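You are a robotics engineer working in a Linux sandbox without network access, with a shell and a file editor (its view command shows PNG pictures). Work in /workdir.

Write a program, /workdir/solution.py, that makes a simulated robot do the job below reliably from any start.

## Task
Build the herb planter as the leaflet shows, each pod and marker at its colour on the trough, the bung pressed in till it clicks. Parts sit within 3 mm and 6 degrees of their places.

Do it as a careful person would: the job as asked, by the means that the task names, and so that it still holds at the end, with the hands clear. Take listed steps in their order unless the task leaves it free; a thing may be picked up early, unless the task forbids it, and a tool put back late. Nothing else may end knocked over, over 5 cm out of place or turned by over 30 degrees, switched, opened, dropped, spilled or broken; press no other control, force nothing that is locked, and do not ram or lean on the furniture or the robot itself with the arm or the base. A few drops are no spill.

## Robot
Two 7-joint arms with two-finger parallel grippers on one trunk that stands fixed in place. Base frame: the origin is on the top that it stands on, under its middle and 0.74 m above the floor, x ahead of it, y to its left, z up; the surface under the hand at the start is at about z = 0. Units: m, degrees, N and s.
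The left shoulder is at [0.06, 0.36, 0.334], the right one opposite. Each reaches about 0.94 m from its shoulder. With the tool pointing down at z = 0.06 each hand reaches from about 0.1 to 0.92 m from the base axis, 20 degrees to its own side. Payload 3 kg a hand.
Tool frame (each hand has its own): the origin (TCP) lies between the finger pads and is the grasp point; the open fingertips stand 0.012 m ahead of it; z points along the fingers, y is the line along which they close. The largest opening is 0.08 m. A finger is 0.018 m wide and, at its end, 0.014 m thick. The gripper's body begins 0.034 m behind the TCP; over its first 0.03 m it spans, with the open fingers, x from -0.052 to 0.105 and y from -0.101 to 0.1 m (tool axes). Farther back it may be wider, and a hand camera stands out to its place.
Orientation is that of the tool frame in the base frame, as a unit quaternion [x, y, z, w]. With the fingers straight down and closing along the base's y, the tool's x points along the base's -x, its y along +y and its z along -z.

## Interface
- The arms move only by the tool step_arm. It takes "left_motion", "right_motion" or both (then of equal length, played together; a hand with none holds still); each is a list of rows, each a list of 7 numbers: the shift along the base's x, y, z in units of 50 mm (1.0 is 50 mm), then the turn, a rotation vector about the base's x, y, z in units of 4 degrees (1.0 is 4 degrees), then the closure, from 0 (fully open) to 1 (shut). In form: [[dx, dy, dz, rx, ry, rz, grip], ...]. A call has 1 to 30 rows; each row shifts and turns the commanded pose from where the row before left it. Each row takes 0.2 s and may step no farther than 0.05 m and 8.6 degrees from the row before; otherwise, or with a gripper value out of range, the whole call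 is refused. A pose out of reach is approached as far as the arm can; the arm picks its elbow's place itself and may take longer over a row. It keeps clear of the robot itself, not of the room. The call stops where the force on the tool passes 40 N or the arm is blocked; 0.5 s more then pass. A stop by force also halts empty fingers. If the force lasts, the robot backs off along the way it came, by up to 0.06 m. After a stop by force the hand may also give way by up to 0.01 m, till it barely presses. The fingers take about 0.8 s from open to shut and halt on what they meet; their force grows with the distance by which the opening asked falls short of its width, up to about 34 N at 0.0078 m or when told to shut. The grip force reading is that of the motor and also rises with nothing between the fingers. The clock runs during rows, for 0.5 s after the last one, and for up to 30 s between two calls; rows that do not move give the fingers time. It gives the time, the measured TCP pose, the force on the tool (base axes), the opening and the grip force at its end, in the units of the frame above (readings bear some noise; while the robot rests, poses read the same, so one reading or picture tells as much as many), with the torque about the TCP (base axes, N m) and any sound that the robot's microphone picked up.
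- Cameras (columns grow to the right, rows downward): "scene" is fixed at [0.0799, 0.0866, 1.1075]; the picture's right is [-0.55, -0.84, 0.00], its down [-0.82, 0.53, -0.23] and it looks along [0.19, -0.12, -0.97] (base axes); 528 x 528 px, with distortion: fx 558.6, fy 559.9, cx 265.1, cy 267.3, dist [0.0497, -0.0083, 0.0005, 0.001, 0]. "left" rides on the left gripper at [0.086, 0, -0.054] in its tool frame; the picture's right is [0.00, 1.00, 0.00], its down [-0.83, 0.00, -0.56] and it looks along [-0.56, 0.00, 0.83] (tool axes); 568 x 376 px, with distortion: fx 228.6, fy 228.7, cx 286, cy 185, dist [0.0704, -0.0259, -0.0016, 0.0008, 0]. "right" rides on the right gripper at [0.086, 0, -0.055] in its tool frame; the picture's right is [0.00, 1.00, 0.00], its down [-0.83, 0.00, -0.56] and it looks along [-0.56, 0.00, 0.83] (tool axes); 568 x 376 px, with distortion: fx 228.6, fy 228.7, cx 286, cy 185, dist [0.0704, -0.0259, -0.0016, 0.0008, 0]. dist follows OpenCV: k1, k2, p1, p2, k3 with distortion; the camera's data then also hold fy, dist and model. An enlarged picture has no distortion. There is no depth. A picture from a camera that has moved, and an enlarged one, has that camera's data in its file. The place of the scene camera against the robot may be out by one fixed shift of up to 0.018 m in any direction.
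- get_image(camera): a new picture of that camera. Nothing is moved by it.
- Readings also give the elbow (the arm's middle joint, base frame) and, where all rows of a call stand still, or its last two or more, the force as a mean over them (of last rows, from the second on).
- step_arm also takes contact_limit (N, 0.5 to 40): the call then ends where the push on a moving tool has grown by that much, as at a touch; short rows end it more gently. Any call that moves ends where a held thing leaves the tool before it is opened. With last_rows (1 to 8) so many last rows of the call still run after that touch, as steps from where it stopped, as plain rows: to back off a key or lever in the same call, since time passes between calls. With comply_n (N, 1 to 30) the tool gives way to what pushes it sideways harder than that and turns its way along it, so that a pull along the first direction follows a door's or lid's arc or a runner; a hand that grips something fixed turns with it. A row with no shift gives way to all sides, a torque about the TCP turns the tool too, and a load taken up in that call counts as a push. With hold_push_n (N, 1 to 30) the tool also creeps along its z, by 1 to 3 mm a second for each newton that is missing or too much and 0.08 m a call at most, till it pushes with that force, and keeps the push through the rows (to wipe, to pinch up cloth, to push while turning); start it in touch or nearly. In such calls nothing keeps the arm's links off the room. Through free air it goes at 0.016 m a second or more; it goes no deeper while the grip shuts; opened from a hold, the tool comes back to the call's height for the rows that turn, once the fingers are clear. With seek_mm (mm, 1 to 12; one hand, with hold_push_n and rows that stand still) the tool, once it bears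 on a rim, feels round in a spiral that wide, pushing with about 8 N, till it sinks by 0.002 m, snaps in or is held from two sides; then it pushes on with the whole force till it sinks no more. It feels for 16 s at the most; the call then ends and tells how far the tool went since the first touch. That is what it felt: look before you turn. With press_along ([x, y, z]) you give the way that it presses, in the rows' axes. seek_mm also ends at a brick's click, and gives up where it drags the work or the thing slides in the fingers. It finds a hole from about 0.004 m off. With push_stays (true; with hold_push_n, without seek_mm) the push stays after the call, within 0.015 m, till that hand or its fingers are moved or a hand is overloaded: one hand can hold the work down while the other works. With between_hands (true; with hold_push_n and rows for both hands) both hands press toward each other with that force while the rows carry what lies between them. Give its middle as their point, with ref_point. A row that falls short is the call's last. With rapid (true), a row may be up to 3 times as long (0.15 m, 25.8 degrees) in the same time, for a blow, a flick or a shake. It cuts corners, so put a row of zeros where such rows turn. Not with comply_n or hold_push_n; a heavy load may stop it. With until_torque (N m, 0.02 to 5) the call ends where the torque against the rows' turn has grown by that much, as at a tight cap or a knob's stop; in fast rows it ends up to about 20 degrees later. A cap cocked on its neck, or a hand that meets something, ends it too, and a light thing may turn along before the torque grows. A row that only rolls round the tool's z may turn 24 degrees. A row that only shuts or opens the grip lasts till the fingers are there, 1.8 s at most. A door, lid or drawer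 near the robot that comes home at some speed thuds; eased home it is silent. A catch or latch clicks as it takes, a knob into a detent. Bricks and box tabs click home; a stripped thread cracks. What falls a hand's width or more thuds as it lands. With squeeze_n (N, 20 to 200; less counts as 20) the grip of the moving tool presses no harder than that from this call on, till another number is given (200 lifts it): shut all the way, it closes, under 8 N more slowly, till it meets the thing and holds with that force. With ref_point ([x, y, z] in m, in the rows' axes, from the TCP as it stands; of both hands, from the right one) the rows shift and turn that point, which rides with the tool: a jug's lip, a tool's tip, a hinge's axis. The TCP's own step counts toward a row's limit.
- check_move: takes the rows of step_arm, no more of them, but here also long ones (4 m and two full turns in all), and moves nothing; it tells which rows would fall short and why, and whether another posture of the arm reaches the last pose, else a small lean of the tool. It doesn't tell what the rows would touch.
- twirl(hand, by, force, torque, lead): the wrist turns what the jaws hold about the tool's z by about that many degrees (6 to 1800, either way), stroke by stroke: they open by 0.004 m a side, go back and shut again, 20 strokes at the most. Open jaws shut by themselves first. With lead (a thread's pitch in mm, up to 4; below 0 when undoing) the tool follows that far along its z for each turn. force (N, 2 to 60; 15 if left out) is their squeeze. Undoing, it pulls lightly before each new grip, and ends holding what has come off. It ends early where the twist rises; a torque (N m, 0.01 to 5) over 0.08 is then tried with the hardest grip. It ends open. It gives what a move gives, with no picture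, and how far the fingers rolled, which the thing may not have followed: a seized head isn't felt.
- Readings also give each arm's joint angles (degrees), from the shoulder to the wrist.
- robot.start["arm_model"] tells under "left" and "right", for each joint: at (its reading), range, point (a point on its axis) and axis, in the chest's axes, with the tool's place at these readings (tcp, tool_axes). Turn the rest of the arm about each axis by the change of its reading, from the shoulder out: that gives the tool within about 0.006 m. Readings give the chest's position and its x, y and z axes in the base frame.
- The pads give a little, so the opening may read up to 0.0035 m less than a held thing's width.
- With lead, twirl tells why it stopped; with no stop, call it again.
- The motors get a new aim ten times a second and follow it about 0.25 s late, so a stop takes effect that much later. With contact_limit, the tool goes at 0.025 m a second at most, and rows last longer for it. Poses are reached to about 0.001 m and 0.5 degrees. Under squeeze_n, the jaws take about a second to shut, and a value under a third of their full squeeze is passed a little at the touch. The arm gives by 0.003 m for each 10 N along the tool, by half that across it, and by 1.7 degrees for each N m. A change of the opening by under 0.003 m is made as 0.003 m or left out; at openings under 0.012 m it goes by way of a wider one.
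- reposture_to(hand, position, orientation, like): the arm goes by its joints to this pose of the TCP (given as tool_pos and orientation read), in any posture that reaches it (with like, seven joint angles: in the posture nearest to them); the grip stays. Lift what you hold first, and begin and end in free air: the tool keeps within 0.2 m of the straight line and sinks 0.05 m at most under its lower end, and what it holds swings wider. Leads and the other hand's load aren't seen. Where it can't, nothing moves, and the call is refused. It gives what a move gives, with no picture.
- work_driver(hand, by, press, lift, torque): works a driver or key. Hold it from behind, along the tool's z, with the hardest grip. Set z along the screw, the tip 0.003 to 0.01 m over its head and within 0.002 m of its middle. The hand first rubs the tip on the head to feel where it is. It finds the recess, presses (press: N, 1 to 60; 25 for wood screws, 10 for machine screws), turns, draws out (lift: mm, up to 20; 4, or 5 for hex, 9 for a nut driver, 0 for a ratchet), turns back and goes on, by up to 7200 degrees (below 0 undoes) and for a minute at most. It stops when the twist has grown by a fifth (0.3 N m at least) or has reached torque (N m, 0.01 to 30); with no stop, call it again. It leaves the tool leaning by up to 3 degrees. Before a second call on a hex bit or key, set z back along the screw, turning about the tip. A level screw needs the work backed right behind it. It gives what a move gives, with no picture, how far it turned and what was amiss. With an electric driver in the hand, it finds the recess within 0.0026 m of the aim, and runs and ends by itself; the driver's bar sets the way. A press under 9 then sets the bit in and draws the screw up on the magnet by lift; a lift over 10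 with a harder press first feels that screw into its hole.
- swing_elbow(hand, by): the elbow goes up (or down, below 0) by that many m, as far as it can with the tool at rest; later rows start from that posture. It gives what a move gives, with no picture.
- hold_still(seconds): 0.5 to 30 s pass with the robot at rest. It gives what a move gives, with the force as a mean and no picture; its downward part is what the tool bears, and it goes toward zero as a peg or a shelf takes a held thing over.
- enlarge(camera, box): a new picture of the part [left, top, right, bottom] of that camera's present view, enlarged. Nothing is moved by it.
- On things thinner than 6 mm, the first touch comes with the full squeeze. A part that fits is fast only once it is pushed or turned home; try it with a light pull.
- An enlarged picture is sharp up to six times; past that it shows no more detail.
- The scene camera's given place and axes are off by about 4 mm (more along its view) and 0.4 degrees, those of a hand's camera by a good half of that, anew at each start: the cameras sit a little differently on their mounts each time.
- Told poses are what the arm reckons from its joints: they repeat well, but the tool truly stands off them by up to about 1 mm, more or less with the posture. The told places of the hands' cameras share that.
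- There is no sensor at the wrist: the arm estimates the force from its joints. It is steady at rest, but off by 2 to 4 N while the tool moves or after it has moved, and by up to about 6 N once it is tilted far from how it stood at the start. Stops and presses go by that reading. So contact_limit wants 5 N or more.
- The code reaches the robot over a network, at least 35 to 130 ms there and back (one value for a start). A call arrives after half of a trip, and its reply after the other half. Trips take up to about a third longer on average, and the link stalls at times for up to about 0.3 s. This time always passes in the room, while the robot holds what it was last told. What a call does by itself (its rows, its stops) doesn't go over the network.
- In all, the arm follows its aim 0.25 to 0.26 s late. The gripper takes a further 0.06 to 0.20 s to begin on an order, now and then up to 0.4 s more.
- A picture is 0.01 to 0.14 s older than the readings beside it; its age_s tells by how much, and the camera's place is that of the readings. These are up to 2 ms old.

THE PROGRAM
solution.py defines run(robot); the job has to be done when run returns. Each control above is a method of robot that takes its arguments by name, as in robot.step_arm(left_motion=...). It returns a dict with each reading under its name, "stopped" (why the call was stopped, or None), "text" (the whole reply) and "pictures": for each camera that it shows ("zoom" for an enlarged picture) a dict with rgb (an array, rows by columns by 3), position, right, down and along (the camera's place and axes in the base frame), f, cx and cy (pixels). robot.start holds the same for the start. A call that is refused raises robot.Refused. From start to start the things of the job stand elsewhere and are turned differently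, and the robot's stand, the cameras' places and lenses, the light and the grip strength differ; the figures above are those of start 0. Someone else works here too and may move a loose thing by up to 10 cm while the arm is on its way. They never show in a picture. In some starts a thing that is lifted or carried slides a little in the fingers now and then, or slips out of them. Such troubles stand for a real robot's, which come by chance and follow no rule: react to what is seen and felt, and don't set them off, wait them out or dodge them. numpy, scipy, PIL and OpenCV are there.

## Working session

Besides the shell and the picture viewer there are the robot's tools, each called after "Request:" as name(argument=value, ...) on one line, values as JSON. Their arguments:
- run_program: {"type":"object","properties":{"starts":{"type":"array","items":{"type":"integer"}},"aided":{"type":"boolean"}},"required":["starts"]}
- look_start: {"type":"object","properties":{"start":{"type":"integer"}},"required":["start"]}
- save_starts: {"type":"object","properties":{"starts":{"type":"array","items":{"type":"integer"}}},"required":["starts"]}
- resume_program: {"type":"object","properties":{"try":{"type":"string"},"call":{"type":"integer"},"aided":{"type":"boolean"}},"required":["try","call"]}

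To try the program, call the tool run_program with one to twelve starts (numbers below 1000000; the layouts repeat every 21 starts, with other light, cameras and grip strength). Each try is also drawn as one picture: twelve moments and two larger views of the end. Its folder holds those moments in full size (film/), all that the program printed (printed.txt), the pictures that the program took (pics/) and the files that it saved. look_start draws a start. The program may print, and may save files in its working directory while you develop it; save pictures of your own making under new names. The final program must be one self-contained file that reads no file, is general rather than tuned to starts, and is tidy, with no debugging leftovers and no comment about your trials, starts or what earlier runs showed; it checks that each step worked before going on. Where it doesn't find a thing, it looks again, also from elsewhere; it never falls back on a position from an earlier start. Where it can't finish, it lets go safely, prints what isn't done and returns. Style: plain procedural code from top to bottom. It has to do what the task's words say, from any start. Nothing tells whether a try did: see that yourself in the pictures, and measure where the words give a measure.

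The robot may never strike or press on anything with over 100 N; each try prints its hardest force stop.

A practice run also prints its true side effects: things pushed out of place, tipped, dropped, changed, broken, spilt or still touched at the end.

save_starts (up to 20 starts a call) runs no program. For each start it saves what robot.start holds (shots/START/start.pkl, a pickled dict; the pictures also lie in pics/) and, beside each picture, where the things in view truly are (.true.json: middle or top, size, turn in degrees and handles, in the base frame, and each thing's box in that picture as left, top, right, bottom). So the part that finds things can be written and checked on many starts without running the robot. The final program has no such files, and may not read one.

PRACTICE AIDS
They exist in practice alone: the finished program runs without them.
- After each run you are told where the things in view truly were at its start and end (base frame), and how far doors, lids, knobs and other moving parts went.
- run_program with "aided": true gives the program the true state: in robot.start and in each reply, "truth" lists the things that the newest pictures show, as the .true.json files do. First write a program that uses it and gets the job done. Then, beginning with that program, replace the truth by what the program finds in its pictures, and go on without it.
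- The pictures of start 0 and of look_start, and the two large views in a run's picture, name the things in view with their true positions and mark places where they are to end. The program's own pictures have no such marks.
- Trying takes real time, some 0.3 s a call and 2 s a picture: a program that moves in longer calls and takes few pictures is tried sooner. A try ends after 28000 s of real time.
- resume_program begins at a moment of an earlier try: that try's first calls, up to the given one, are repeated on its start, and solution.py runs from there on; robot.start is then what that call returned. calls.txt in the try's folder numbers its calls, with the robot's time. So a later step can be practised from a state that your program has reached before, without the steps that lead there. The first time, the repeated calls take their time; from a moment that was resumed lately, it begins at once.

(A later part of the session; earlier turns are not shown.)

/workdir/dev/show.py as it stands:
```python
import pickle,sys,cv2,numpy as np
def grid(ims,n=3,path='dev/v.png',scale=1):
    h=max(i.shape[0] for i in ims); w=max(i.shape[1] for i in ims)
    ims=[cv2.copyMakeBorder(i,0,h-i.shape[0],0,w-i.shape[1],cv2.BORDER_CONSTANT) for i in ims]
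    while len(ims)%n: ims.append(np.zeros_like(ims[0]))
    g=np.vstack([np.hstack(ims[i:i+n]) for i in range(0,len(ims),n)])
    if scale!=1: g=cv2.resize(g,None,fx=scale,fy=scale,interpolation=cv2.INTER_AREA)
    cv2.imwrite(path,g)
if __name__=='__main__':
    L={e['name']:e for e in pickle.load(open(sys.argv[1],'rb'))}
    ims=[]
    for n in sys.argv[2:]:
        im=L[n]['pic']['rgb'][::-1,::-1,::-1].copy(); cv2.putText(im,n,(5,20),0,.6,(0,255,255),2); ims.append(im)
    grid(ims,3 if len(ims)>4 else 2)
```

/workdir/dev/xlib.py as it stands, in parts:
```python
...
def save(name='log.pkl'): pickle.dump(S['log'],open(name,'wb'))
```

```bash
cd /workdir; sed -n '/== bung/,$p' runs/032_start30/debug.txt | cut -c1-200 | head -120
```

```text
[ 819 120] == bung: right cost 20 lean 0 yaw -97 at [ 283. -433.    9.    0. -172.]  (2s)
[ 829 121]    refit 0.50 (was 0.55) [-2.01  0.84  0.57] tilt 0.0 free 0.50/0.5
[ 834 122]    refit 0.52 (was 0.55) [ 0.07  0.6  -1.42] tilt 0.0 free 0.52/0.6
[ 841 122]    held 26.9 [-0.41 -0.03  0.19 -0.09 -0.1   0.04]
[ 841 122]    reposture False [ 52.  -7. -46. 137. -71.  34.  15.] [  62.   16.  -92.  158. -143.  -27.   34.]
[ 851 124]    in hand 0.44 bottom [-0.9   1.34  0.32] top [-0.64  1.29  0.33] turn [-0.13 -0.73  0.01] 
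[ 851 124]    trough 0.70 [-3.21  0.68  1.15 -0.04]
[ 854 126]    in hand 0.42 bottom [ 0.29 -0.07 -0.15] top [ 0.23 -0.1  -0.15] turn [-0.07  0.15 -0.  ] 
[ 854 126]    trough 0.43 [-0.28 -0.78 -0.74 -0.18]
[ 858 126]      stopped: stopped in row 9 (right hand): touch 
[ 858 126]    sink left 7.9 F [ 0.3 -0.7  0.4] off [0.59 0.33] at [-121.31  -29.4    71.88] open 26.9
[ 859 126]    push moved [0. 0. 0.] F [-2.2 -3.6  9.7]
[ 861 126]      stopped: stopped in row 4 (right hand): touch 
[ 861 126]    sink left 7.9 F [ 0.  -0.9  1.2] off [0. 0.] at [-121.31  -29.46   71.88] open 26.9
[ 868 126]      stopped: stopped in row 3 (right hand): it sank and bears again, or is held from two sides {'the right tool went since the first touch': [-0.0003, -0.0006, -0.003]}
[ 868 126]    push moved [-0.3 -0.5 -3.3] F [-0.5 -1.1  0.2]
[ 870 126]      stopped: stopped in row 5 (right hand): touch 
[ 870 126]    sink left 4.6 F [-0.8 -1.3  1. ] off [0. 0.] at [-120.73  -29.67   68.57] open 26.9
[ 885 126]      stopped: stopped in row 9 (right hand): touch 
[ 885 126]    sink left 8.3 F [1.  0.4 1. ] off [ 0.31 -0.14] at  open 0.0
[ 888 126]      stopped: stopped in row 13 (right hand): touch {'heard': 'snap'}
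[ 888 126]    push moved [ 0.1 -0.3 -4.3] F [ 1.3 -0.3  0.7]
Setback: the bung has not clicked home.
[ 900 126]      stopped: stopped in row 13 (right hand): touch 
[ 900 126]    sink left 4.1 F [ 0.8 -0.7  0.9] off [-0.29 -0.54] at  open 0.0
[ 903 126]      stopped: stopped in row 11 (right hand): touch 
[ 903 126]    push moved [0.  0.2 0.1] F [ 0.2 -0.2  0.9]
Setback: the bung has not clicked home.
[ 914 126]      stopped: stopped in row 13 (right hand): touch 
[ 914 126]    sink left 4.2 F [0.4 0.7 0.7] off [-0.49 -0.04] at  open 0.0
[ 917 126]      stopped: stopped in row 12 (right hand): the force on the tool passed its limit at 42 N (the readings are from after the stop) 
[ 917 126]    push moved [0.  0.2 0. ] F [-0.3  1.   0.2]
Setback: the bung has not clicked home.
Setback: the bung does not go home.
[ 919 126] search bung [330.03 -51.32  61.19]
[ 974 136]   examine bung [331. -54.  62.   0.  60.] 0.45 -> (array([ 332.,  -55.,   63.,    0., -108.]), '0.52')
[ 974 136]   found (array([ 331.64,  -54.54,   63.06,    0.02, -107.85]), '0.52')
[ 974 136] == bung: right cost 7 lean 0 yaw -78 at [ 332.  -55.   63.    0. -108.]  (0s)
[ 988 137]    refit 0.50 (was 0.52) [-0.72  1.59 -0.18] tilt 0.0 free 0.50/0.5
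[ 990 138]    refit 0.52 (was 0.52) [-0.16  0.    0.01] tilt 0.0 free 0.51/0.3
[ 998 138]    held 26.9 [-0.15 -0.06 -1.31 -0.16  0.03  0.06]
[1000 140]    in hand 0.37 bottom [-0.51  1.32  0.22] top [-0.41  1.27  0.22] turn [-0.14 -0.27  0.  ] 
[1000 140]    trough 0.09 [0. 0. 0. 0.]
[1000 141]    trough 0.09 [0. 0. 0. 0.]
[1000 141] regain
[1004 141]      stopped: None {'heard': 'pop'}
[1004 143]   trough now [ 384.03 -161.92   -1.95    0.08  -99.11]
Setback: the trough was not where it had been.
[1010 145]    in hand 0.40 bottom [-0.91 -0.1   0.24] top [-0.53 -0.2   0.24] turn [-0.28 -1.05  0.  ] 
[1010 145]    trough 0.74 [ 0.22 -0.84 -0.29 -0.11]
[1014 147]    in hand 0.34 bottom [ 0.28  0.   -0.16] top [ 0.43 -0.06 -0.15] turn [-0.19 -0.42  0.01] 
[1014 147]    trough 0.43 [-0.34 -0.1  -0.47 -0.  ]
[1016 149]    in hand 0.36 bottom [-0.02  0.   -0.  ] top [-0.06  0.02 -0.  ] turn [ 0.04  0.09 -0.  ] 
[1016 149]    trough 0.44 [-0.19 -0.19  0.   -0.01]
[1019 149]      stopped: stopped in row 8 (right hand): touch 
[1019 149]    sink left 8.5 F [-0.4 -1.2  1.3] off [0.07 0.08] at [-121.09  -29.99   72.55] open 26.9
[1021 149]    push moved [ 0.2 -0.3 -0.2] F [-2.4 -3.1  8.6]
[1022 149]      stopped: stopped in row 5 (right hand): touch 
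[1022 149]    sink left 8.0 F [-0.1 -1.2  1.3] off [ 0.2 -0.2] at [-120.7   -29.48   72.05] open 26.9
[1030 149]      stopped: stopped in row 3 (right hand): it sank and bears again, or is held from two sides {'the right tool went since the first touch': [-0.0007, -0.0014, -0.0026]}
[1030 149]    push moved [-0.9 -1.3 -2.6] F [0.6 0.  0.3]
[1032 149]      stopped: stopped in row 5 (right hand): touch 
[1032 149]    sink left 5.4 F [-0.2 -0.3  0.5] off [0. 0.] at [-119.55  -29.87   69.45] open 26.9
[1046 149]      stopped: stopped in row 10 (right hand): touch 
[1046 149]    sink left 7.8 F [0.1 0.5 1.8] off [-0.48  0.06] at  open 0.0
[1050 149]      stopped: stopped in row 16 (right hand): touch {'heard': 'snap'}
[1050 149]    push moved [ 0.4  0.3 -3.6] F [0.7 0.7 1.7]
Setback: the bung has not clicked home.
[1062 149]      stopped: stopped in row 14 (right hand): touch 
[1062 149]    sink left 4.1 F [ 0.9 -0.5  1.1] off [-0.08 -0.24] at  open 0.0
[1065 149]      stopped: stopped in row 13 (right hand): touch 
[1065 149]    push moved [0.1 0.1 0. ] F [ 0.  -0.3  3.1]
Setback: the bung has not clicked home.
[1077 149]      stopped: stopped in row 16 (right hand): touch 
[1077 149]    sink left 4.3 F [1.2 0.  0.9] off [ 0.02 -0.14] at  open 0.0
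[1081 149]      stopped: stopped in row 15 (right hand): the force on the tool passed its limit at 42 N (the readings are from after the stop) 
[1081 149]    push moved [0. 0. 0.] F [ 1.4 -0.1  0. ]
Setback: the bung has not clicked home.
Setback: the bung does not go home.
[1082 149] search bung [372.65 -37.23  61.34]
[1134 159]   examine bung [374. -40.  62.   0. -55.] 0.42 -> (array([374., -41.,  63.,   0., -74.]), '0.50')
[1134 159]   found (array([373.61, -40.61,  63.35,   0.02, -74.1 ]), '0.50')
[1134 159] == bung: right cost 7 lean 0 yaw -89 at [374. -41.  63.   0. -74.]  (0s)
[1147 160]    refit 0.49 (was 0.50) [-0.71  2.28 -0.76] tilt 0.0 free 0.49/0.2
[1149 161]    refit 0.51 (was 0.50) [-0.14  0.27 -0.48] tilt 0.0 free 0.51/0.5
[1157 161]    held 26.6 [ 0.39 -0.   -1.61 -0.   -0.19  0.09]
[1159 163]    in hand 0.37 bottom [ 0.71  1.3  -0.1 ] top [ 0.79  1.28 -0.1 ] turn [-0.07 -0.2  -0.01] 
[1159 163]    trough 0.12 [0. 0. 0. 0.]
[1159 164]    trough 0.09 [0. 0. 0. 0.]
[1159 164] regain
[1162 164]      stopped: None {'heard': 'pop, thud'}
[1163 166]   trough now [ 365.02 -124.29   -2.09    0.02 -106.33]
Setback: the trough was not where it had been.
[1168 168]    in hand 0.36 bottom [-0.59 -0.07 -0.19] top [-0.57 -0.19 -0.19] turn [-0.33 -0.07 -0.  ] 
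[1168 168]    trough 0.71 [-0.57 -0.44 -0.25 -0.1 ]
[1172 170]    in hand 0.32 bottom [0.1  0.01 0.  ] top [0.08 0.02 0.  ] turn [0.02 0.06 0.  ] 
[1172 170]    trough 0.43 [-0.47  0.16 -0.03  0.19]
[1175 170]      stopped: stopped in row 10 (right hand): touch 
[1175 170]    sink left 6.8 F [-1.  -2.5 -0.1] off [-0.55 -2.03] at [-118.83  -29.95   70.8 ] open 26.6
[1177 170]    push moved [ 0.2  0.5 -0.9] F [-3.3 -8.4 10.6]
[1179 170]      stopped: stopped in row 10 (right hand): touch 
[1179 170]    sink left 2.5 F [ 0.1 -0.7  1.8] off [0.1 0.1] at [-119.49  -29.83   66.5 ] open 26.6
[1195 170]      stopped: stopped in row 15 (right hand): touch {'heard': 'snap'}
[1195 170]    sink left 4.6 F [ 0.5 -0.4 -0.6] off [-0.33  0.69] at  open 0.0
[1198 170]      stopped: stopped in row 14 (right hand): touch 
[1198 170]    push moved [ 0.9 -0.3 -0.9] F [-0.4  0.1  0.8]
Setback: the bung has not clicked home.
[1210 170]      stopped: stopped in row 15 (right hand): touch 
[1210 170]    sink left 3.7 F [ 0.4 -0.1  0.2] off [ 0.37 -0.01] at  open 0.0
[1213 170]      stopped: stopped in row 14 (right hand): touch 
[1213 170]    push moved [0.2 0.1 0. ] F [ 1.4  0.2 -0.1]
Setback: the bung has not clicked home.
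[1225 170]      stopped: stopped in row 15 (right hand): touch 
[1225 170]    sink left 3.8 F [0.5 0.5 1.5] off [ 0.07 -0.21] at  open 0.0
[1229 170]      stopped: stopped in row 15 (right hand): the force on the tool passed its limit at 41 N (the readings are from after the stop) 
[1229 170]    push moved [0.  0.1 0. ] F [1.8 0.8 1.7]
Setback: the bung has not clicked home.
Setback: the bung does not go home.
[1232 170] search bung [370.08   1.35  61.65]
[1287 180]   examine bung [371.  -2.  62.   0.  -7.] 0.44 -> (array([ 371.,   -2.,   64.,    0., -100.]), '0.52')
```

```bash
cd /workdir; ls runs/032_start30 runs/032_start35 runs/032_start35/pics; cat runs/032_start35/debug.txt | cut -c1-200; for d in runs/032*; do echo $d; grep -n "snap\|click\|heard" $d/debug.txt | cut -c1-120 | head -5; done
```

```text
runs/032_start30:
calls.txt
debug.txt
film
film.png
log.pkl
pics
printed.txt
solution.py

runs/032_start35:
calls.txt
debug.txt
film
film.png
log.pkl
pics
printed.txt
solution.py

runs/032_start35/pics:
000_left.json
000_left.png
000_right.json
000_right.png
000_scene.json
000_scene.png
005_zoom.json
005_zoom.png
006_zoom.json
006_zoom.png
010_zoom.json
010_zoom.png
011_zoom.json
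011_zoom.png
018_zoom.json
018_zoom.png
019_zoom.json
019_zoom.png
Traceback (most recent call last):
  File "solution.py", line 2305, in run
    try: _run(robot)
         ~~~~^^^^^^^
  File "solution.py", line 2231, in run
    herbs = survey() or survey()
            ~~~~~~^^
  File "solution.py", line 2256, in g
    if after: after(r,c,*a,**k)
              ~~~~~^^^^^^^^^^^^
  File "solution.py", line 2270, in _survey
    print(_t(),'survey',r,_pv(now['trough']),{h:_d(np.eye(4),now['camera fix'][h]) for h in HANDS})
                          ~~~^^^^^^^^^^^^^^^
  File "solution.py", line 2248, in _pv
    def _pv(p): return np.concatenate([p[:3,3],[tilt_of(p),heading(p[:3,0])]])
                                       ~^^^^^^
TypeError: 'NoneType' object is not subscriptable

cpu 10
runs/032_start21
186:[ 691 127]      stopped: stopped in row 14 (left hand): touch {'heard': 'snap'}
runs/032_start22
185:[ 724 125]      stopped: stopped in row 16 (left hand): touch {'heard': 'snap'}
runs/032_start24
211:Setback: the bung has not clicked home.
214:[ 805 129]      stopped: stopped in row 25 (right hand): touch {'heard': 'snap'}
runs/032_start25
224:[ 980 143]      stopped: stopped in row 17 (right hand): touch {'heard': 'snap'}
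runs/032_start27
211:[ 919 137]      stopped: stopped in row 15 (left hand): touch {'heard': 'snap'}
runs/032_start29
215:[ 808 139]      stopped: stopped in row 16 (right hand): touch {'heard': 'snap'}
runs/032_start30
219:[ 888 126]      stopped: stopped in row 13 (right hand): touch {'heard': 'snap'}
221:Setback: the bung has not clicked home.
226:Setback: the bung has not clicked home.
231:Setback: the bung has not clicked home.
244:[1004 141]      stopped: None {'heard': 'pop'}
runs/032_start32
187:[ 750 119]      stopped: stopped in row 17 (left hand): touch {'heard': 'snap'}
runs/032_start33
211:[ 864 131]      stopped: stopped in row 14 (left hand): touch {'heard': 'snap'}
runs/032_start35
runs/032_start38
186:[ 779 126]      stopped: stopped in row 16 (right hand): touch {'heard': 'snap'}
runs/032_start41
182:[ 686 119]      stopped: stopped in row 17 (left hand): touch {'heard': 'snap'}
```

```bash
cd /workdir; for d in runs/032* runs/031*; do echo $d; grep -B2 -A1 "snap" $d/debug.txt | grep -v stopped | cut -c1-120 | head -2; grep "survey" $d/debug.txt | cut -c1-200; done
```

```text
runs/032_start21
[ 688 127]    sink left 6.2 F [-2.5 -0.4  1.9] off [-0.34 -0.01] at  open 0.0
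[ 691 127]    push moved [ 0.4  0.3 -4. ] F [-2.7  0.6  3. ]
[  37  16] survey ['green', 'purple', 'yellow'] [348.45 -82.17  -0.71   0.19 -87.32] {'left': array([ 2.94,  0.76, -0.78, -0.16, -0.16,  0.37]), 'right': array([-2.78,  0.88, -1.58,  0.27,  0.02,  0.0
runs/032_start22
[ 720 125]    sink left 6.2 F [0.2 0.1 3.8] off [ 0.44 -0.05] at  open 0.0
[ 724 125]    push moved [ 0.3  0.5 -5.4] F [ 0.3 -0.7  1.2]
[  38  16] survey ['green', 'purple', 'yellow'] [ 362.07 -107.61   -0.42    0.05  -88.09] {'left': array([ 2.64,  2.12,  1.11, -0.03,  0.21, -0.22]), 'right': array([-0.1 ,  5.4 , -0.58,  0.01, -0.03,
runs/032_start24
[ 799 129]    sink left 7.4 F [-0.9 -0.2 -1.4] off [0.65 0.73] at  open 0.0
[ 805 129]    push moved [ 1.2  3.6 -7.7] F [-0.9  0.2  0.6]
[  39  16] survey ['green', 'purple', 'yellow'] [362.11   1.77   0.85   0.02 -88.69] {'left': array([ 1.06,  1.58,  0.9 ,  0.24, -0.15,  0.3 ]), 'right': array([ 0.33, -0.32, -2.6 ,  0.06,  0.15,  0.1
runs/032_start25
[ 976 143]    sink left 4.2 F [-0.3  1.  -1.1] off [0.02 0.17] at  open 0.0
[ 980 143]    push moved [ 0.3  0.5 -3.6] F [-0.5  1.1  0.6]
[  36  16] survey ['green', 'purple', 'yellow'] [307.92 -78.91  -0.98   0.13 -90.04] {'left': array([-0.47, -3.13, -3.56, -0.17,  0.06, -0.03]), 'right': array([-0.28, -0.89, -3.84, -0.01,  0.33, -0.0
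runs/032_start27
[ 915 137]    sink left 5.9 F [-1.5  0.5  0.5] off [ 0.16 -0.07] at  open 0.0
[ 919 137]    push moved [ 0.1 -0.2 -4.6] F [-1.8  1.8  1.4]
[  38  16] survey ['green', 'purple', 'yellow'] [ 289.65 -176.2     0.06    0.08  -87.08] {'left': array([-0.61,  0.79,  0.29,  0.21,  0.09, -0.14]), 'right': array([ 2.22,  1.51,  3.35, -0.02,  0.03,
runs/032_start29
[ 804 139]    sink left 4.5 F [-0.7  1.7  2. ] off [ 0.26 -0.31] at  open 0.0
[ 808 139]    push moved [-0.1  0.  -4.9] F [-2.4  0.3  3.3]
[  37  16] survey ['green', 'purple', 'yellow'] [352.72 -39.65   0.55   0.07 -86.98] {'left': array([-0.07, -0.41,  0.38,  0.07, -0.21, -0.11]), 'right': array([ 1.04,  2.27,  2.9 , -0.1 ,  0.04,  0.3
runs/032_start30
[ 885 126]    sink left 8.3 F [1.  0.4 1. ] off [ 0.31 -0.14] at  open 0.0
[ 888 126]    push moved [ 0.1 -0.3 -4.3] F [ 1.3 -0.3  0.7]
[  37  16] survey ['green', 'purple', 'yellow'] [ 363.15 -175.49   -0.94    0.05  -89.15] {'left': array([ 1.37,  0.93, -2.2 , -0.32,  0.05, -0.29]), 'right': array([ 1.55,  0.82,  5.49,  0.4 ,  0.06,
runs/032_start32
[ 746 119]    sink left 6.1 F [-1.   1.6 -1.4] off [-0.27 -0.26] at  open 0.0
[ 750 119]    push moved [-0.3  0.4 -4.7] F [-1.5  2.4 -1.5]
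[  40  16] survey ['green', 'purple', 'yellow'] [ 353.08 -137.96    0.02    0.11  -88.01] {'left': array([-0.41, -1.04, -2.29,  0.02, -0.37,  0.37]), 'right': array([-1.83,  0.96,  1.34, -0.04, -0.09,
runs/032_start33
[ 861 131]    sink left 5.5 F [-0.7 -0.1  1.4] off [-0.12  0.02] at  open 0.0
[ 864 131]    push moved [ 0.   0.3 -4.8] F [-2.3  4.1 10.4]
[  40  16] survey ['green', 'purple', 'yellow'] [ 308.4  -136.42    0.18    0.02  -90.07] {'left': array([ 0.54,  0.94, -0.97, -0.14,  0.18, -0.04]), 'right': array([-2.67,  3.84, -3.14,  0.05,  0.05,
runs/032_start35
    herbs = survey() or survey()
  File "solution.py", line 2270, in _survey
    print(_t(),'survey',r,_pv(now['trough']),{h:_d(np.eye(4),now['camera fix'][h]) for h in HANDS})
runs/032_start38
[ 775 126]    sink left 6.5 F [-0.6  0.   0.5] off [ 0.18 -0.22] at  open 0.0
[ 779 126]    push moved [-0.2  0.7 -4.9] F [-1.2 -1.   0.9]
[  41  16] survey ['green', 'purple', 'yellow'] [ 357.65 -147.85   -0.      0.09  -91.47] {'left': array([-1.46, -0.86, -1.75, -0.13, -0.38,  0.01]), 'right': array([-0.16,  2.63, -1.84,  0.17, -0.15,
runs/032_start41
[ 682 119]    sink left 6.9 F [-0.9  0.2 -1.1] off [-0.05  0.23] at  open 0.0
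[ 686 119]    push moved [-0.1  0.1 -5.5] F [-0.2  0.6 -1.6]
[  39  16] survey ['green', 'purple', 'yellow'] [ 360.03 -113.24   -0.56    0.03  -90.76] {'left': array([-0.82,  0.3 , -2.68, -0.18,  0.18,  0.03]), 'right': array([-1.06,  1.79,  0.92,  0.12,  0.02,
runs/031_start15
[ 701 127]    sink left 2.9 F [0.  0.7 0.5] off [ 0.42 -0.11] at  open 0.0
[ 704 127]    push moved [-0.2  0.2 -3.9] F [-5.   9.6 29. ]
[  40  16] survey ['green', 'purple', 'yellow'] [ 328.94 -171.4     1.74    0.18  -92.27] {'left': array([ 1.31,  3.91,  4.58,  0.18, -0.11, -0.03]), 'right': array([ 1.38,  2.06,  1.26,  0.12, -0.02,
runs/031_start16
[ 658 115]    sink left 3.4 F [0.5 1.2 0.4] off [-0.24  0.09] at  open 0.0
[ 661 115]    push moved [ 0.2  0.1 -4. ] F [-7.1 10.2 30. ]
[  36  16] survey ['green', 'purple', 'yellow'] [ 349.6  -144.68    0.84    0.12  -93.75] {'left': array([ 0.13,  0.23,  0.16,  0.09, -0.06,  0.08]), 'right': array([ 0.87,  0.96,  2.09, -0.11, -0.11,
runs/031_start18
[ 744 122]    sink left 5.9 F [-1.4  0.4  1.4] off [ 0.13 -0.41] at  open 0.0
[ 747 122]    push moved [ 0.   0.4 -4.4] F [-6.6  9.7 31.5]
[  39  16] survey ['green', 'purple', 'yellow'] [287.39 -87.07  -0.99   0.04 -88.25] {'left': array([-1.25, -2.63, -2.14, -0.12, -0.01, -0.04]), 'right': array([-0.83,  0.95, -0.67, -0.07,  0.15, -0. 
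runs/031_start19
[ 707 123]    sink left 6.3 F [-2.1 -1.1  1.9] off [ 0.25 -0.09] at  open 0.0
[ 710 123]    push moved [ 0.   0.2 -4.4] F [-6.7  7.7 30.6]
[  36  16] survey ['green', 'purple', 'yellow'] [ 356.93 -134.33   -0.6     0.07  -88.14] {'left': array([-1.91, -3.43, -2.84,  0.04,  0.03,  0.06]), 'right': array([-0.97,  2.28,  0.35, -0.03,  0.17,
runs/031_start2
[ 928 147]    sink left 6.0 F [0.6 0.2 1.8] off [ 0.06 -0.29] at  open 0.0
[ 931 147]    push moved [ 0.   0.2 -4.4] F [-6.2  8.  30.7]
[ 206  28] survey ['green', 'purple', 'yellow'] [ 362.64 -132.9    -0.45    0.12  -91.3 ] {'left': array([-0.21,  0.14, -0.95, -0.15, -0.11,  0.03]), 'right': array([ 2.57, -2.16,  0.68,  0.04, -0.11,
runs/031_start7
[ 638 119]    sink left 5.1 F [-0.8  0.3  1.4] off [0.23 0.3 ] at  open 0.0
[ 641 119]    push moved [ 0.3  0.2 -4.2] F [-5.6 11.4 30.6]
[  39  16] survey ['green', 'purple', 'yellow'] [ 363.46 -142.96    0.47    0.1   -90.  ] {'left': array([-0.11,  1.96,  0.17,  0.01,  0.19, -0.14]), 'right': array([ 1.29, -1.99, -1.16, -0.11, -0.25,
```

```bash
cd /workdir; cat src/75_survey.py src/65_find.py src/55_colour.py
```

```text
# ---------------------------------------------------------------- looking round

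# The hand, the point that it looks at (in the mat's frame), and the bearing, slant and distance of its view.
VIEWPOINTS = [('left', (0, 20, 40), 0, 42, 340), ('left', (-60, 0, 40), -90, 12, 400), ('left', (-200, -30, 40), 180, 15, 390),
              ('right', (250, 0, 40), 0, 25, 400), ('right', (290, 0, 40), 70, 8, 420), ('right', (40, 0, 40), 100, 30, 380),
              ('right', (230, -20, 40), 180, 15, 400)]
MORE_VIEWPOINTS = [('right', (0, -50, 30), 15, 45, 300), ('right', (150, -170, 0), -150, 10, 340), ('left', (-280, 0, 30), 20, 25, 360),
                   ('left', (-120, -160, 0), 160, 10, 340), ('right', (400, 30, 0), -40, 20, 380), ('left', (0, 110, 30), -90, 0, 330)]
LEDGES = (SEAT_HEIGHTS['post'][0], TOP, SEAT_HEIGHTS['dome'][0])
SEARCH_ORDER = ['plate', 'bar', 'post', 'float', 'tube', 'pod', 'marker', 'bung', 'dome', 'basket']


def views_from(hand, target, bearing, slant, reach):
    return wide_views(hand) if aim_camera(hand, np.array(target, float), bearing, slant, reach) else []


def views_over_mat(hand, target, *sight):
    return views_from(hand, carry(now['mat'], target), *sight)


def locate_lost(views, floors):
    for kind in sorted(dict.fromkeys(part['kind'] for part in lost_parts()), key=lambda kind: SEARCH_ORDER.index(family(kind))):
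        locate(views, [part for part in lost_parts() if part['kind'] == kind], floors)


def sight_trough(hands):
    """Looks down on the table from high up, with one hand after the other, until the trough is seen; gives the views."""
    views = []
    for hand, (target, bearing) in zip(hands, (((330, -90, 30), 0), ((330, 60, 30), -60), ((330, -240, 30), 60))):
        views += views_from(hand, target, bearing, 5, 470)
        trough = find_trough(views) if views else None
        if trough is not None:
            return views, trough
    return views, None


def survey():
    """Finds the trough, the leaflet and the parts, and gives the order of the herbs' labels; None if that fails."""
    now.update({'trough': None, 'fixtures': UNSEEN, 'ruled out': [], 'camera fix': dict.fromkeys(HANDS, np.eye(4)),
                'colour cast': dict.fromkeys(HANDS, np.zeros(2))})
    for part in now['parts']:
        part['pose'] = None
    views, trough = sight_trough(('left', 'left', 'right'))
    if trough is None:
        return None
    now['mat'] = trough
    for viewpoint in VIEWPOINTS:
        views += views_over_mat(*viewpoint)
    now['mat'] = now['trough'] = calibrate(views, trough)
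    balance_colours(views, now['trough'])
    fixtures = placed(now['mat'], GROUND + HOLDERS) + [find_leaflet(views)]
    for viewpoint in MORE_VIEWPOINTS + [None]:
        now['fixtures'] = fixtures
        locate_lost(views, (0, MAT_TOP))
        herbs = read_labels(views)
        if viewpoint is None or (herbs and not lost_parts()):
            return herbs
        now['fixtures'] = fixtures + UNSEEN[:2]
        views += views_over_mat(*viewpoint)


def regain_trough(hand):
    """Finds the trough anew after it has been moved."""
    _, trough = sight_trough([hand] * 3)
    if trough is None:
        raise Setback('the trough is nowhere to be seen')
    set_trough(trough @ frame(axes=rot(2, 180 * (trough[:3, 0] @ now['trough'][:3, 0] < 0))))


def hands_for(spot):
    """The hands, the one on the side of a spot first."""
    return HANDS if spot[1] > now['mat'][1, 3] else HANDS[::-1]


def examine(part):
    """Looks closely at a part that has been seen from afar; if it is not there after all, that place is ruled out."""
    middle = box_of(part).mean(0)
    views = list(islice(views_round(part, hands_for(middle)), 2))
    if not views:
        return True
    score, pose = grounded(views, part, *best_rest(views, part, part['pose'], (0, MAT_TOP) + LEDGES))
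    if credible(views, part, score, pose):
        part.update(pose=levelled(part['kind'], pose), score=score)
        return True
    now['ruled out'].append((part['kind'], middle))
    part['pose'] = None
    return False


def find_lost(views, floors):
    """Looks in some views for the lost parts and examines what it finds, a few times over if that proves wrong."""
    for _ in range(3):
        lost = lost_parts()
        locate_lost(views, floors)
        if all([examine(part) for part in lost if part['pose'] is not None]):
            return


def search(part):
    """Looks for a lost part: round the place where it was last seen, then everywhere."""
    spot = carry(now['mat'], [0, 0, 0]) if part['last pose'] is None else carry(part['last pose'], middle_of(part['kind']))
    spot[2] = 30
    near, far = hands_for(spot)
    inward = -90 if near == 'left' else 90
    sights = [(near, spot, inward, 5, 340), (near, spot, 0, 25, 340), (near, spot, 180, 15, 340), (far, spot, -inward, 15, 380)]
    sights += [(hand, carry(now['mat'], target), *sight) for hand, target, *sight in VIEWPOINTS + MORE_VIEWPOINTS]
    views, now['ruled out'] = [], []
    part['searches'] += 1
    for count, sight in enumerate(sights, 1):
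        views += views_from(*sight)
        for floors in ((0, MAT_TOP), LEDGES) if count in (2, 4, 8, 11, len(sights)) and views else ():
            find_lost(views, floors)
            if part['pose'] is not None:
                return True
    return False
# ---------------------------------------------------------------- finding things

SURE, LIKELY = 0.4, 0.27
CELL = 3.0
AREA = np.array([[40.0, -720], [680, 500]])


def telling_colours(kind):
    """The colour that gives a part away, then its others that show well."""
    colours = [colour for colour, _ in PIECES[kind] if colour not in ('mark', 'clear', 'glass', 'white') or kind == 'bar']
    return [colour for colour in dict.fromkeys(colours) if colour != 'mark']


def colour_volume(views, colours, height):
    """For each cell of the space over the table, the share of the views that show one of these colours there."""
    size = tuple(int(n) for n in (AREA[1] - AREA[0]) / CELL)
    levels = np.arange(0, height + 2 * CELL, 2 * CELL)
    sums = np.zeros((len(levels), size[1], size[0], 2), np.float32)
    for view in views:
        like = np.max([colour_map(view, colour) for colour in colours], 0)
        layers = np.dstack([like, np.ones_like(like)]).astype(np.float32)
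        lens = np.array([[view['f'], 0, view['centre'][0]], [0, view['f'], view['centre'][1]], [0, 0, 1]])
        mapping = lens @ inverse(camera_of(view))[:3]
        x, y = np.meshgrid(np.arange(size[0], dtype=np.float32), np.arange(size[1], dtype=np.float32))
        for level, z in enumerate(levels):
            plane = mapping @ np.array([[CELL, 0, AREA[0, 0]], [0, CELL, AREA[0, 1]], [0, 0, z], [0, 0, 1]])
            ahead = np.float32(plane[2, 0]) * x + np.float32(plane[2, 1]) * y + np.float32(plane[2, 2]) > 60
            sums[level] += cv2.warpPerspective(layers, plane, size, flags=cv2.INTER_LINEAR | cv2.WARP_INVERSE_MAP) * ahead[..., None]
    return sums[..., 0] / (sums[..., 1] + 0.3)


def volume_at(volume, points):
    cells = np.rint((points - [*AREA[0], 0]) / [CELL, CELL, 2 * CELL]).astype(int)
    x, y, z = (np.clip(cells[..., k], 0, volume.shape[2 - k] - 1) for k in range(3))
    return volume[z, y, x]


@lru_cache(None)
def probes_of(kind):
    """Points inside the telling piece of a part, inside the whole of it, and just outside it."""
    colours = telling_colours(kind)
    low, high = corners_of(kind)[[0, -1]]
    cloud = np.random.default_rng(2).uniform(low - 8, high + 8, (30000, 3))
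    depth = [distance([solid for colour, solid in PIECES[kind] if colour in some], cloud) for some in (colours[:1], colours)]
    openings = [(shape, at, size + [0, 0, 20]) for colour, (shape, at, size) in PIECES[kind] if colour == 'mark']
    if kind == 'plate':
        depth = [np.maximum(d, -distance(openings, cloud)) for d in depth]
    inner = [cloud[d < 0.3 * d.min()][:30] for d in depth]
    return inner[0], inner[1], cloud[(depth[1] > 4) & (depth[1] < 7)][:50]


def seeds_in(volume, height):
    """Places on the table over which a volume is strongest at a height, where no known thing accounts for that."""
    level = volume[min(int(round(height / (2 * CELL))), len(volume) - 1)]
    cells = np.argwhere(level > 0.2)
    if not len(cells):
        return np.zeros((0, 3))
    seeds = np.pad(cells[:, ::-1] * CELL + AREA[0], ((0, 0), (0, 1)))
    shares = level[tuple(cells.T)] * (distance(BODY + things_around(), seeds + height * UP, 5) > 0)
    return seeds[shares > max(0.2, 0.4 * shares.max())]


def guesses(views, kind, floors, count):
    """Resting poses of a kind of part that the colours in the views speak for, best first."""
    colours = telling_colours(kind)
    height = max(floors) + min(span_of(kind), 170 if is_round(kind) else 72)
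    telling = colour_volume(views, colours[:1], height)
    whole = telling if len(colours) == 1 else colour_volume(views, colours, height)
    key, inner, outer = probes_of(kind)
    anchor = key[np.argmin(np.linalg.norm(key - key.mean(0), axis=1))]
    found = []
    for floor in floors:
        for tilt in RESTS[family(kind)]:
            upright = is_round(kind) and tilt in (0, 180)
            yaws = [0] if upright else np.arange(0, 360, min(20, 800 / span_of(kind)))
            rest = resting(kind, tilt, 0, [0, 0, floor])
            seeds = seeds_in(telling, carry(rest, anchor)[2])
            seeds = seeds[::1 + len(seeds) // (6000 if upright else 1200)]
            for yaw in yaws if len(seeds) else []:
                pose = frame(axes=rot(2, yaw)) @ rest
                pose[:2, 3] -= carry(pose, anchor)[:2]
                around = carry(pose, outer)
                shares = [volume_at(volume, seeds[:, None] + points).mean(1) for volume, points in (
                    (telling, carry(pose, key)), (whole, carry(pose, inner)), (whole, around[around[:, 2] > floor - 5]))]
                scores = (shares[0] + shares[1]) / 2 - 0.7 * shares[2]
                for _ in range(count):
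                    best = scores.argmax()
                    found.append((scores[best], tilt, shifted(pose, seeds[best])))
                    scores[np.linalg.norm(seeds - seeds[best], axis=1) < 25] = -1
    chosen = []
    for score, tilt, pose in sorted(found, key=lambda guess: -guess[0]):
        near = [other for _, other, at in chosen if np.linalg.norm(carry(at, anchor) - carry(pose, anchor)) < 25]
        if score > 0.08 and tilt not in near and len(chosen) < count:
            chosen.append((score, tilt, pose))
    return chosen


def levelled(kind, pose):
    """The same pose of a part; a round one is spun so that its x axis lies level."""
    if not is_round(kind):
        return pose
    across = np.cross(UP, pose[:3, 2]) + [1e-4, 0, 0]
    across = unit(across - (across @ pose[:3, 2]) * pose[:3, 2])
    return frame(pose[:3, 3], np.array([across, np.cross(pose[:3, 2], across), pose[:3, 2]]).T)


def spun_like(kind, pose, like):
    """The same pose of a part; a round one is spun so that it differs least from another pose."""
    return frame(pose[:3, 3], tip_onto(like[:3, 2], pose[:3, 2]) @ like[:3, :3]) if is_round(kind) else pose


def colour_share(views, part, pose):
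    """How much of what some views should show of a part in this pose has its colours."""
    points, hiders, shares = carry(pose, np.vstack(probes_of(part['kind'])[:2])), solids_around(part), []
    for view in views:
        colours, shown = samples_at(view, points[None])
        shown[0] &= ~hidden(hiders + hand_solids(view['tool'], view['opening']), camera_of(view)[:3, 3], points)
        shares.extend(np.max([likeness(view, colour, colours) for colour in telling_colours(part['kind'])], 0)[shown])
    return np.mean(shares) if shares else 0


def rated(views, part, guess, spreads=([6, 6, 2, 5, 5, 8], [2, 2, 2, 5, 5, 4])):
    """Fits a part from a guess. Gives a score for the match, which falls if the pose is impossible, and the pose."""
    score, pose, seen = fit(views, part['kind'], guess, spreads, solids_around(part), slack=0.5)
    gap = support_gap(part, pose)
    return score * seen / (seen + 25) / (1 + max(0, gap - 2) / 12 + max(0, -gap - 2) / 5), pose


def grounded(views, part, score, pose):
    """Prefers a pose in which a part rests on its floor, and square if it nearly is, unless the pictures speak against it."""
    tilt = 180 * round(tilt_of(pose) / 180)
    if abs(tilt_of(pose) - tilt) > 9:
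        rest, spread = shifted(pose, -UP * np.clip(support_gap(part, pose), -6, 6)), [3, 3, 0.3, 2, 2, 2]
    else:
        middle = middle_of(part['kind'])
        axes = tip_onto(pose[:3, 2], UP * np.cos(np.radians(tilt))) @ pose[:3, :3]
        rest = frame(carry(pose, middle) - axes @ middle, axes)
        lowest = carry(rest, corners_of(part['kind']))[:, 2].min()
        floor = min([0, MAT_TOP, lowest + 3], key=lambda height: abs(height - lowest))
        rest, spread = shifted(rest, UP * (floor - lowest) * (floor in (0, MAT_TOP))), [1.5, 1.5, 1.2, 0.2, 0.2, 2]
    rest_score, rest = rated(views, part, rest, [spread])
    return (max(score, rest_score), rest) if rest_score > 0.88 * score else (score, pose)


def best_of(entries):
    return max(entries, key=lambda entry: entry[0])


def best_rest(views, part, pose, floors):
    """Tries all the ways in which a part can rest about where a pose has it; gives the best score and pose."""
    kind = part['kind']
    lowest = carry(pose, surface_of(kind))[:, 2].min()
    spot = [*carry(pose, middle_of(kind))[:2], max([height for height in floors if height < lowest + 5] or [0])]
    rests = [resting(kind, tilt, yaw, spot) for tilt in RESTS[family(kind)] + [22]
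             for yaw in ([0] if is_round(kind) and tilt % 180 == 0 else range(0, 360, 45))]
    best = best_of([rated(views, part, rest) for rest in rests + [pose]])
    return best_of([best, rated(views, part, best[1])])


def credible(views, part, score, pose):
    """Whether a find matches well, or fairly well and has the right colours."""
    return score > SURE + 0.05 or (score > LIKELY and colour_share(views, part, pose) > 0.4)


def ruled_out(kind, pose):
    return any(kind == other and np.linalg.norm(carry(pose, middle_of(kind)) - middle) < 15 for other, middle in now['ruled out'])


def locate(views, parts, floors):
    """Looks in some views for lost parts of one kind, and notes the poses of those that it finds."""
    kind, parts = parts[0]['kind'], list(parts)
    tried = [rated(views, parts[0], guess) for _, _, guess in guesses(views, kind, floors, 2 + 4 * len(parts) + len(now['ruled out']))]
    homes = [now['mat'] @ frame(place) for place in HOLDER_PLACES.get(family(kind), [])]
    for home in homes + [seat_pose(part['bound for']) for part in parts if part['bound for']]:
        score, pose = rated(views, parts[0], home, [[1, 1, 0.5, 0.3, 0.3, 0.5]])
        tried.append((1.3 * score * (support_gap(parts[0], pose) > -2.5), pose))
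    tried = [(score, pose) for score, pose in tried if not ruled_out(kind, pose)]
    for _ in range(len(parts) + 2):
        if not tried or not parts:
            break
        score, pose = best_of(tried)
        middle = carry(pose, middle_of(kind))
        if score < SURE or (kind == 'bung' and score < 0.7):
            score, pose = best_of([(score, pose), best_rest(views, parts[0], pose, floors)])
        score, pose = grounded(views, parts[0], score, pose)
        body = placed(pose, solids_of(kind))
        tried = [(rating, at) for rating, at in tried if distance(body, carry(at, surface_of(kind)), 5).min() > -3
                 and np.linalg.norm(carry(at, middle_of(kind)) - middle) > 12]
        if credible(views, parts[0], score, pose) and not ruled_out(kind, pose):
            parts.pop(0).update(pose=levelled(kind, pose), score=score)


def find_trough(views):
    """The trough's pose, from its colour and then its edges; None if it is not in the views."""
    top = colour_volume(views, ['trough'], TOP)[int(TOP / (2 * CELL))]
    cells = CELL * np.stack(np.broadcast_arrays(*np.meshgrid(np.arange(-60, 61), np.arange(-60, 61)), 0), -1)
    matches = []
    for yaw in range(0, 180, 3):
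        inside = (np.abs(cells @ rot(2, yaw)) <= corners_of('trough')[-1]).all(-1)
        _, match, _, cell = cv2.minMaxLoc(cv2.filter2D(top, -1, np.float32(inside), borderType=cv2.BORDER_CONSTANT))
        matches.append((match, frame([*(AREA[0] + CELL * np.array(cell)), 0], rot(2, yaw))))
    best = (0.45, None)
    for half_turn in (0, 180):
        for slide in (0, -25, 25, -50, 50):
            pose = best_of(matches)[1] @ frame([slide, 0, 0], rot(2, half_turn))
            riders = [solid for part in now['parts'] if part['seat']
                      for solid in placed(pose @ inverse(now['trough']) @ part['pose'], solids_of(part['kind']))]
            best = best_of([best, fit(views, 'trough', pose, [[14, 9, 1, 0.2, 0.2, 3], [4, 4, 1, 0.2, 0.2, 1]], riders, slack=1.5)])
    return best[1]


def samples_at(view, points):
    """A view's colours at a grid of points, and which of the points it shows."""
    pixels = project(view, points)
    return cv2.remap(view['smooth'], np.float32(pixels), None, cv2.INTER_LINEAR), in_picture(view, pixels)


def find_leaflet(views):
    """A solid round the leaflet, which leans back behind the mat: in its plane the views agree on its print."""
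    sheet = np.stack(np.broadcast_arrays(np.arange(-140.0, 140, 2), 0, np.arange(70.0, 200, 2)[:, None]), -1)
    best = (-np.inf, None)
    for back in range(160, 230, 3):
        for yaw in np.arange(-7.5, 8, 1.5):
            pose = now['mat'] @ frame([0, back, 0], rot(2, yaw) @ rot(0, -30))
            prints = []
            for view in views:
                colours, shown = samples_at(view, carry(pose, sheet))
                if shown.mean() > 0.15:
                    light = np.log(colours.mean(2) + 8)
                    detail = cv2.GaussianBlur(light, (0, 0), 1.2) - cv2.GaussianBlur(light, (0, 0), 5)
                    prints.append(np.clip(detail, -0.1, 0.1) * cv2.erode(np.uint8(shown), np.ones((13, 13))))
            best = best_of([best, ((np.sum(prints, 0) ** 2).sum() - np.sum(np.square(prints)), pose)])
    return placed(best[1], [box([-245, -3, 0], [320, 60, 325])])[0]


def read_labels(views):
    """The colours of the three labels on the trough's front, from its left; None if they are not all seen."""
    patch = np.stack(np.broadcast_arrays(np.arange(-21.0, 22, 3), -53.5, np.array([[25.0], [28.0]])), -1)
    votes, solids = np.zeros((3, len(HERBS))), solids_around()
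    for view in views:
        eye = camera_of(view)[:3, 3]
        if angle(eye - now['trough'][:3, 3], -now['trough'][:3, 1]) > 70:
            continue
        for k in range(3):
            points = carry(now['trough'], patch + [(k - 1) * PITCH, 0, 0])
            colours, shown = samples_at(view, points)
            shown &= ~hidden(solids, eye, points.reshape(-1, 3)).reshape(shown.shape)
            votes[k] += [(likeness(view, herb, 2 * colours) * shown).sum() for herb in HERBS]
    order = votes.argmax(1)
    return [HERBS[k] for k in order] if len(set(order)) == 3 and votes.max(1).min() > 4 else None
# ---------------------------------------------------------------- colours

# Ranges of log(red / green), log(blue / green) and log brightness for each colour, and how soft their ends are.
COLOURS = {
    'trough': [(-0.12, 0.01, -0.50, -0.20, 3.3, 6, 0.025)],
    'cream': [(0.05, 0.18, -0.36, -0.17, 4.3, 6, 0.02), (-0.02, 0.12, -0.25, 0.03, 5.47, 6, 0.02)],
    'white': [(-0.03, 0.04, -0.08, 0.03, 5.2, 6, 0.02), (0.0, 0.12, -0.22, -0.05, 5.42, 6, 0.02)],
    'black': [(-0.03, 0.14, -0.2, 0.0, 0, 3.6, 0.03), (0.04, 0.13, -0.16, -0.04, 0, 4.7, 0.025)],
    'brown': [(0.15, 0.36, -0.45, -0.15, 0, 4.2, 0.03)],
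    'wood': [(0.22, 0.42, -0.7, -0.38, 4.1, 5.4, 0.04)],
    'teal': [(-0.5, -0.19, -0.12, 0.16, 3.3, 5.5, 0.025)],
    'green': [(-0.8, -0.33, -1.0, -0.42, 0, 6, 0.06)],
    'purple': [(0.22, 0.65, 0.28, 0.75, 0, 6, 0.06)],
    'yellow': [(0.0, 0.4, -1.9, -0.85, 3.3, 6, 0.06)],
    'orange': [(0.5, 0.9, -1.1, -0.45, 3.3, 6, 0.06)],
    'red': [(0.85, 1.4, -0.42, -0.05, 3.3, 6, 0.06)],
}
TROUGH_TINT = np.array([-0.025, -0.27])


def tint_of(rgb):
    logs = np.log(rgb + np.float32(8))
    return logs[..., 0] - logs[..., 1], logs[..., 2] - logs[..., 1], logs.sum(-1) / 3


def likeness(view, colour, rgb):
    """From 0 to 1, how well some pixels of a view match a colour."""
    red, blue, light = tint_of(rgb)
    cast = np.float32(now['colour cast'][view['hand']])
    best = 0
    for *ends, softness in COLOURS[colour]:
        excess = sum(((value - np.clip(value, low, high)) / soft) ** 2 for value, low, high, soft
                     in zip((red - cast[0], blue - cast[1], light), ends[::2], ends[1::2], (softness, softness, 0.1)))
        best = np.maximum(best, np.exp(-0.5 * excess))
    return best


def colour_map(view, colour):
    """Where a view shows a colour; black has to be darker than its surroundings, which a broad shadow is not."""
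    like = likeness(view, colour, view['smooth'])
    if colour == 'black':
        light = tint_of(cv2.GaussianBlur(view['smooth'], (0, 0), 1.5))[2]
        size = int(min(75 * view['f'] / view['told'][2, 3], 200))
        like *= np.clip((cv2.morphologyEx(light, cv2.MORPH_CLOSE, np.ones((size, size))) - light) / 0.3, 0, 1)
    return like


def edge_weight(view, colour, contrast, inside, outside):
    """How much a step in a picture looks like the border of a piece of this colour."""
    if colour in ('glass', 'teal'):
        return 0.8 * contrast ** 2 / (contrast ** 2 + 0.03 ** 2)
    if colour == 'clear':
        veiled = np.where(outside.mean(-1) < 55, inside[..., 1] > outside[..., 1], inside[..., 0] < outside[..., 0])
        return 0.8 * veiled * contrast ** 2 / (contrast ** 2 + 0.04 ** 2)
    match = likeness(view, colour, inside) * (1 - 0.5 * likeness(view, colour, outside))
    return contrast ** 2 / (contrast ** 2 + 0.07 ** 2) * (0.3 + 0.7 * match)


def balance_colours(views, trough):
    """Takes each camera's colour cast from the top of the trough."""
    spots = carry(trough, [(u, v, TOP) for u in np.arange(-155, 156, 10) for v in (45, -47)])
    for hand in HANDS:
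        samples = []
        for view in views:
            pixels = project(view, spots)
            if view['hand'] == hand:
                columns, rows = pixels[in_picture(view, pixels)].round().astype(int).T
                samples.extend(view['smooth'][rows, columns])
        samples = np.array([sample for sample in samples if 60 < sample[1] < 235])
        if len(samples) > 10:
            now['colour cast'][hand] = np.clip(np.median(tint_of(samples)[:2], axis=1) - TROUGH_TINT, -0.12, 0.12)
```

```bash
cd /workdir; cat > dev/mont.py <<'E'
import sys
from PIL import Image
fs=sys.argv[1:]
ims=[Image.open(f).convert('RGB') for f in fs]
w=700; ims=[im.resize((w,int(im.height*w/im.width))) for im in ims]
n=2; h=max(i.height for i in ims)
M=Image.new('RGB',(w*n,h*((len(ims)+n-1)//n)))
for k,im in enumerate(ims): M.paste(im,((k%n)*w,(k//n)*h))
M.save('dev/v.png')
E
python3 dev/mont.py runs/032_start35/pics/00[56]_zoom.png runs/032_start35/pics/01[0189]_zoom.png; cat dev/h1.py; cat dev/lib.py
```

```text
exec(open('/workdir/dev/lib.py').read())
out=[]
for d in sorted(glob.glob('runs/030_*')+glob.glob('runs/029_*')+glob.glob('runs/012_*')):
    reset()
    if '012_' in d: s=int(d.split('start')[1]); V=survey_of(s)[0][:2]; T=pickle.load(open(f'dev/world{s}.pkl','rb'))['trough']
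    else: L=load_run(d); V=[view_of(L,i) for i in range(2)]; T=L['world']['trough']
    t0=time.time(); P=find_trough(V)
    out.append('%s %s'%(d[5:].replace('start',''),None if P is None else '%d %.2f'%(np.linalg.norm((T-P)[:3,3]),fit(V,'trough',P,[1,1,1,.1,.1,.3],[],slack=1.5)[1])))
print(' | '.join(out),time.time()-t0)
import glob,pickle,sys,time
sys.path.insert(0,'/workdir/dev')
from show import grid
for _f in sorted(glob.glob('/workdir/src/*.py')): exec(compile(open(_f).read(),_f,'exec'))
np.set_printoptions(precision=2,suppress=True,linewidth=170)
STARTS=[0,1,3,4,5,6,8,9,11,12,14,17]
def reset():
    now.clear(); now['colour cast']={h:np.zeros(2) for h in HANDS}; now['parts']=[]; now['camera fix']={h:np.eye(4) for h in HANDS}
    now['ruled out']=[]; now.update(trough=None,fixtures=[],held={h:None for h in HANDS},missed={h:[] for h in HANDS})
def prep(v):
    v['smooth']=cv2.GaussianBlur(np.float32(v['rgb']),(0,0),0.7); return v
def survey_of(s):
    V,t=pickle.load(open(f'/workdir/runs/012_start{s}/survey.pkl','rb'))
    return [prep(v) for p in V for v in p],t
def kind_of(n):
    for a,b in (('basil','green'),('thyme','purple'),('chives','yellow')):
        if a in n: return n.replace(a,b)
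    return n.split()[-1]
def draw(v,items,hiders=(),flip=True,scale=1):
    im=cv2.resize(v['rgb'][:,:,::-1].copy(),None,fx=scale,fy=scale,interpolation=cv2.INTER_CUBIC)
    for kind,pose in items:
        eye=camera_of(v)[:3,3]; P,T,N,C=outline(kind,pose,eye)
        P=P[(P-eye)@camera_of(v)[:3,2]>10]
        if len(P): P=P[~hidden(list(hiders)+hand_solids(v['tool'],v['opening']),eye,P)]
        for a in (project(v,P)+.5)*scale-.5:
            if abs(a).max()<5000: cv2.circle(im,(int(a[0]*16),int(a[1]*16)),14,(255,0,255),-1,cv2.LINE_AA,4)
    return im[::-1,::-1].copy() if flip else im
def pv(p): return np.concatenate([p[:3,3],[angle(p[:3,2],UP),heading(p[:3,0])]])
def load_run(d):
    d=d if d.startswith('runs') else sorted(glob.glob('/workdir/runs/'+d+'*'))[0]
    L=pickle.load(open(d+'/log.pkl','rb')); L['files']=sorted(glob.glob(d+'/pics/*_zoom.png'),key=lambda f:int(f.split('/')[-1].split('_')[0])); return L
def view_of(L,i):
    v=dict(L['views'][i]); v['rgb']=cv2.imread(L['files'][i])[:,:,::-1].copy(); v['id']=i; return prep(v)
def restore(L,e):
    reset(); now.update(pickle.loads(pickle.dumps(e['state']))); return [view_of(L,i) for i in e['views']],now['parts'][e['idx']]
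def label(im,t): cv2.putText(im,t,(5,18),0,.55,(0,255,255),2); return im
```

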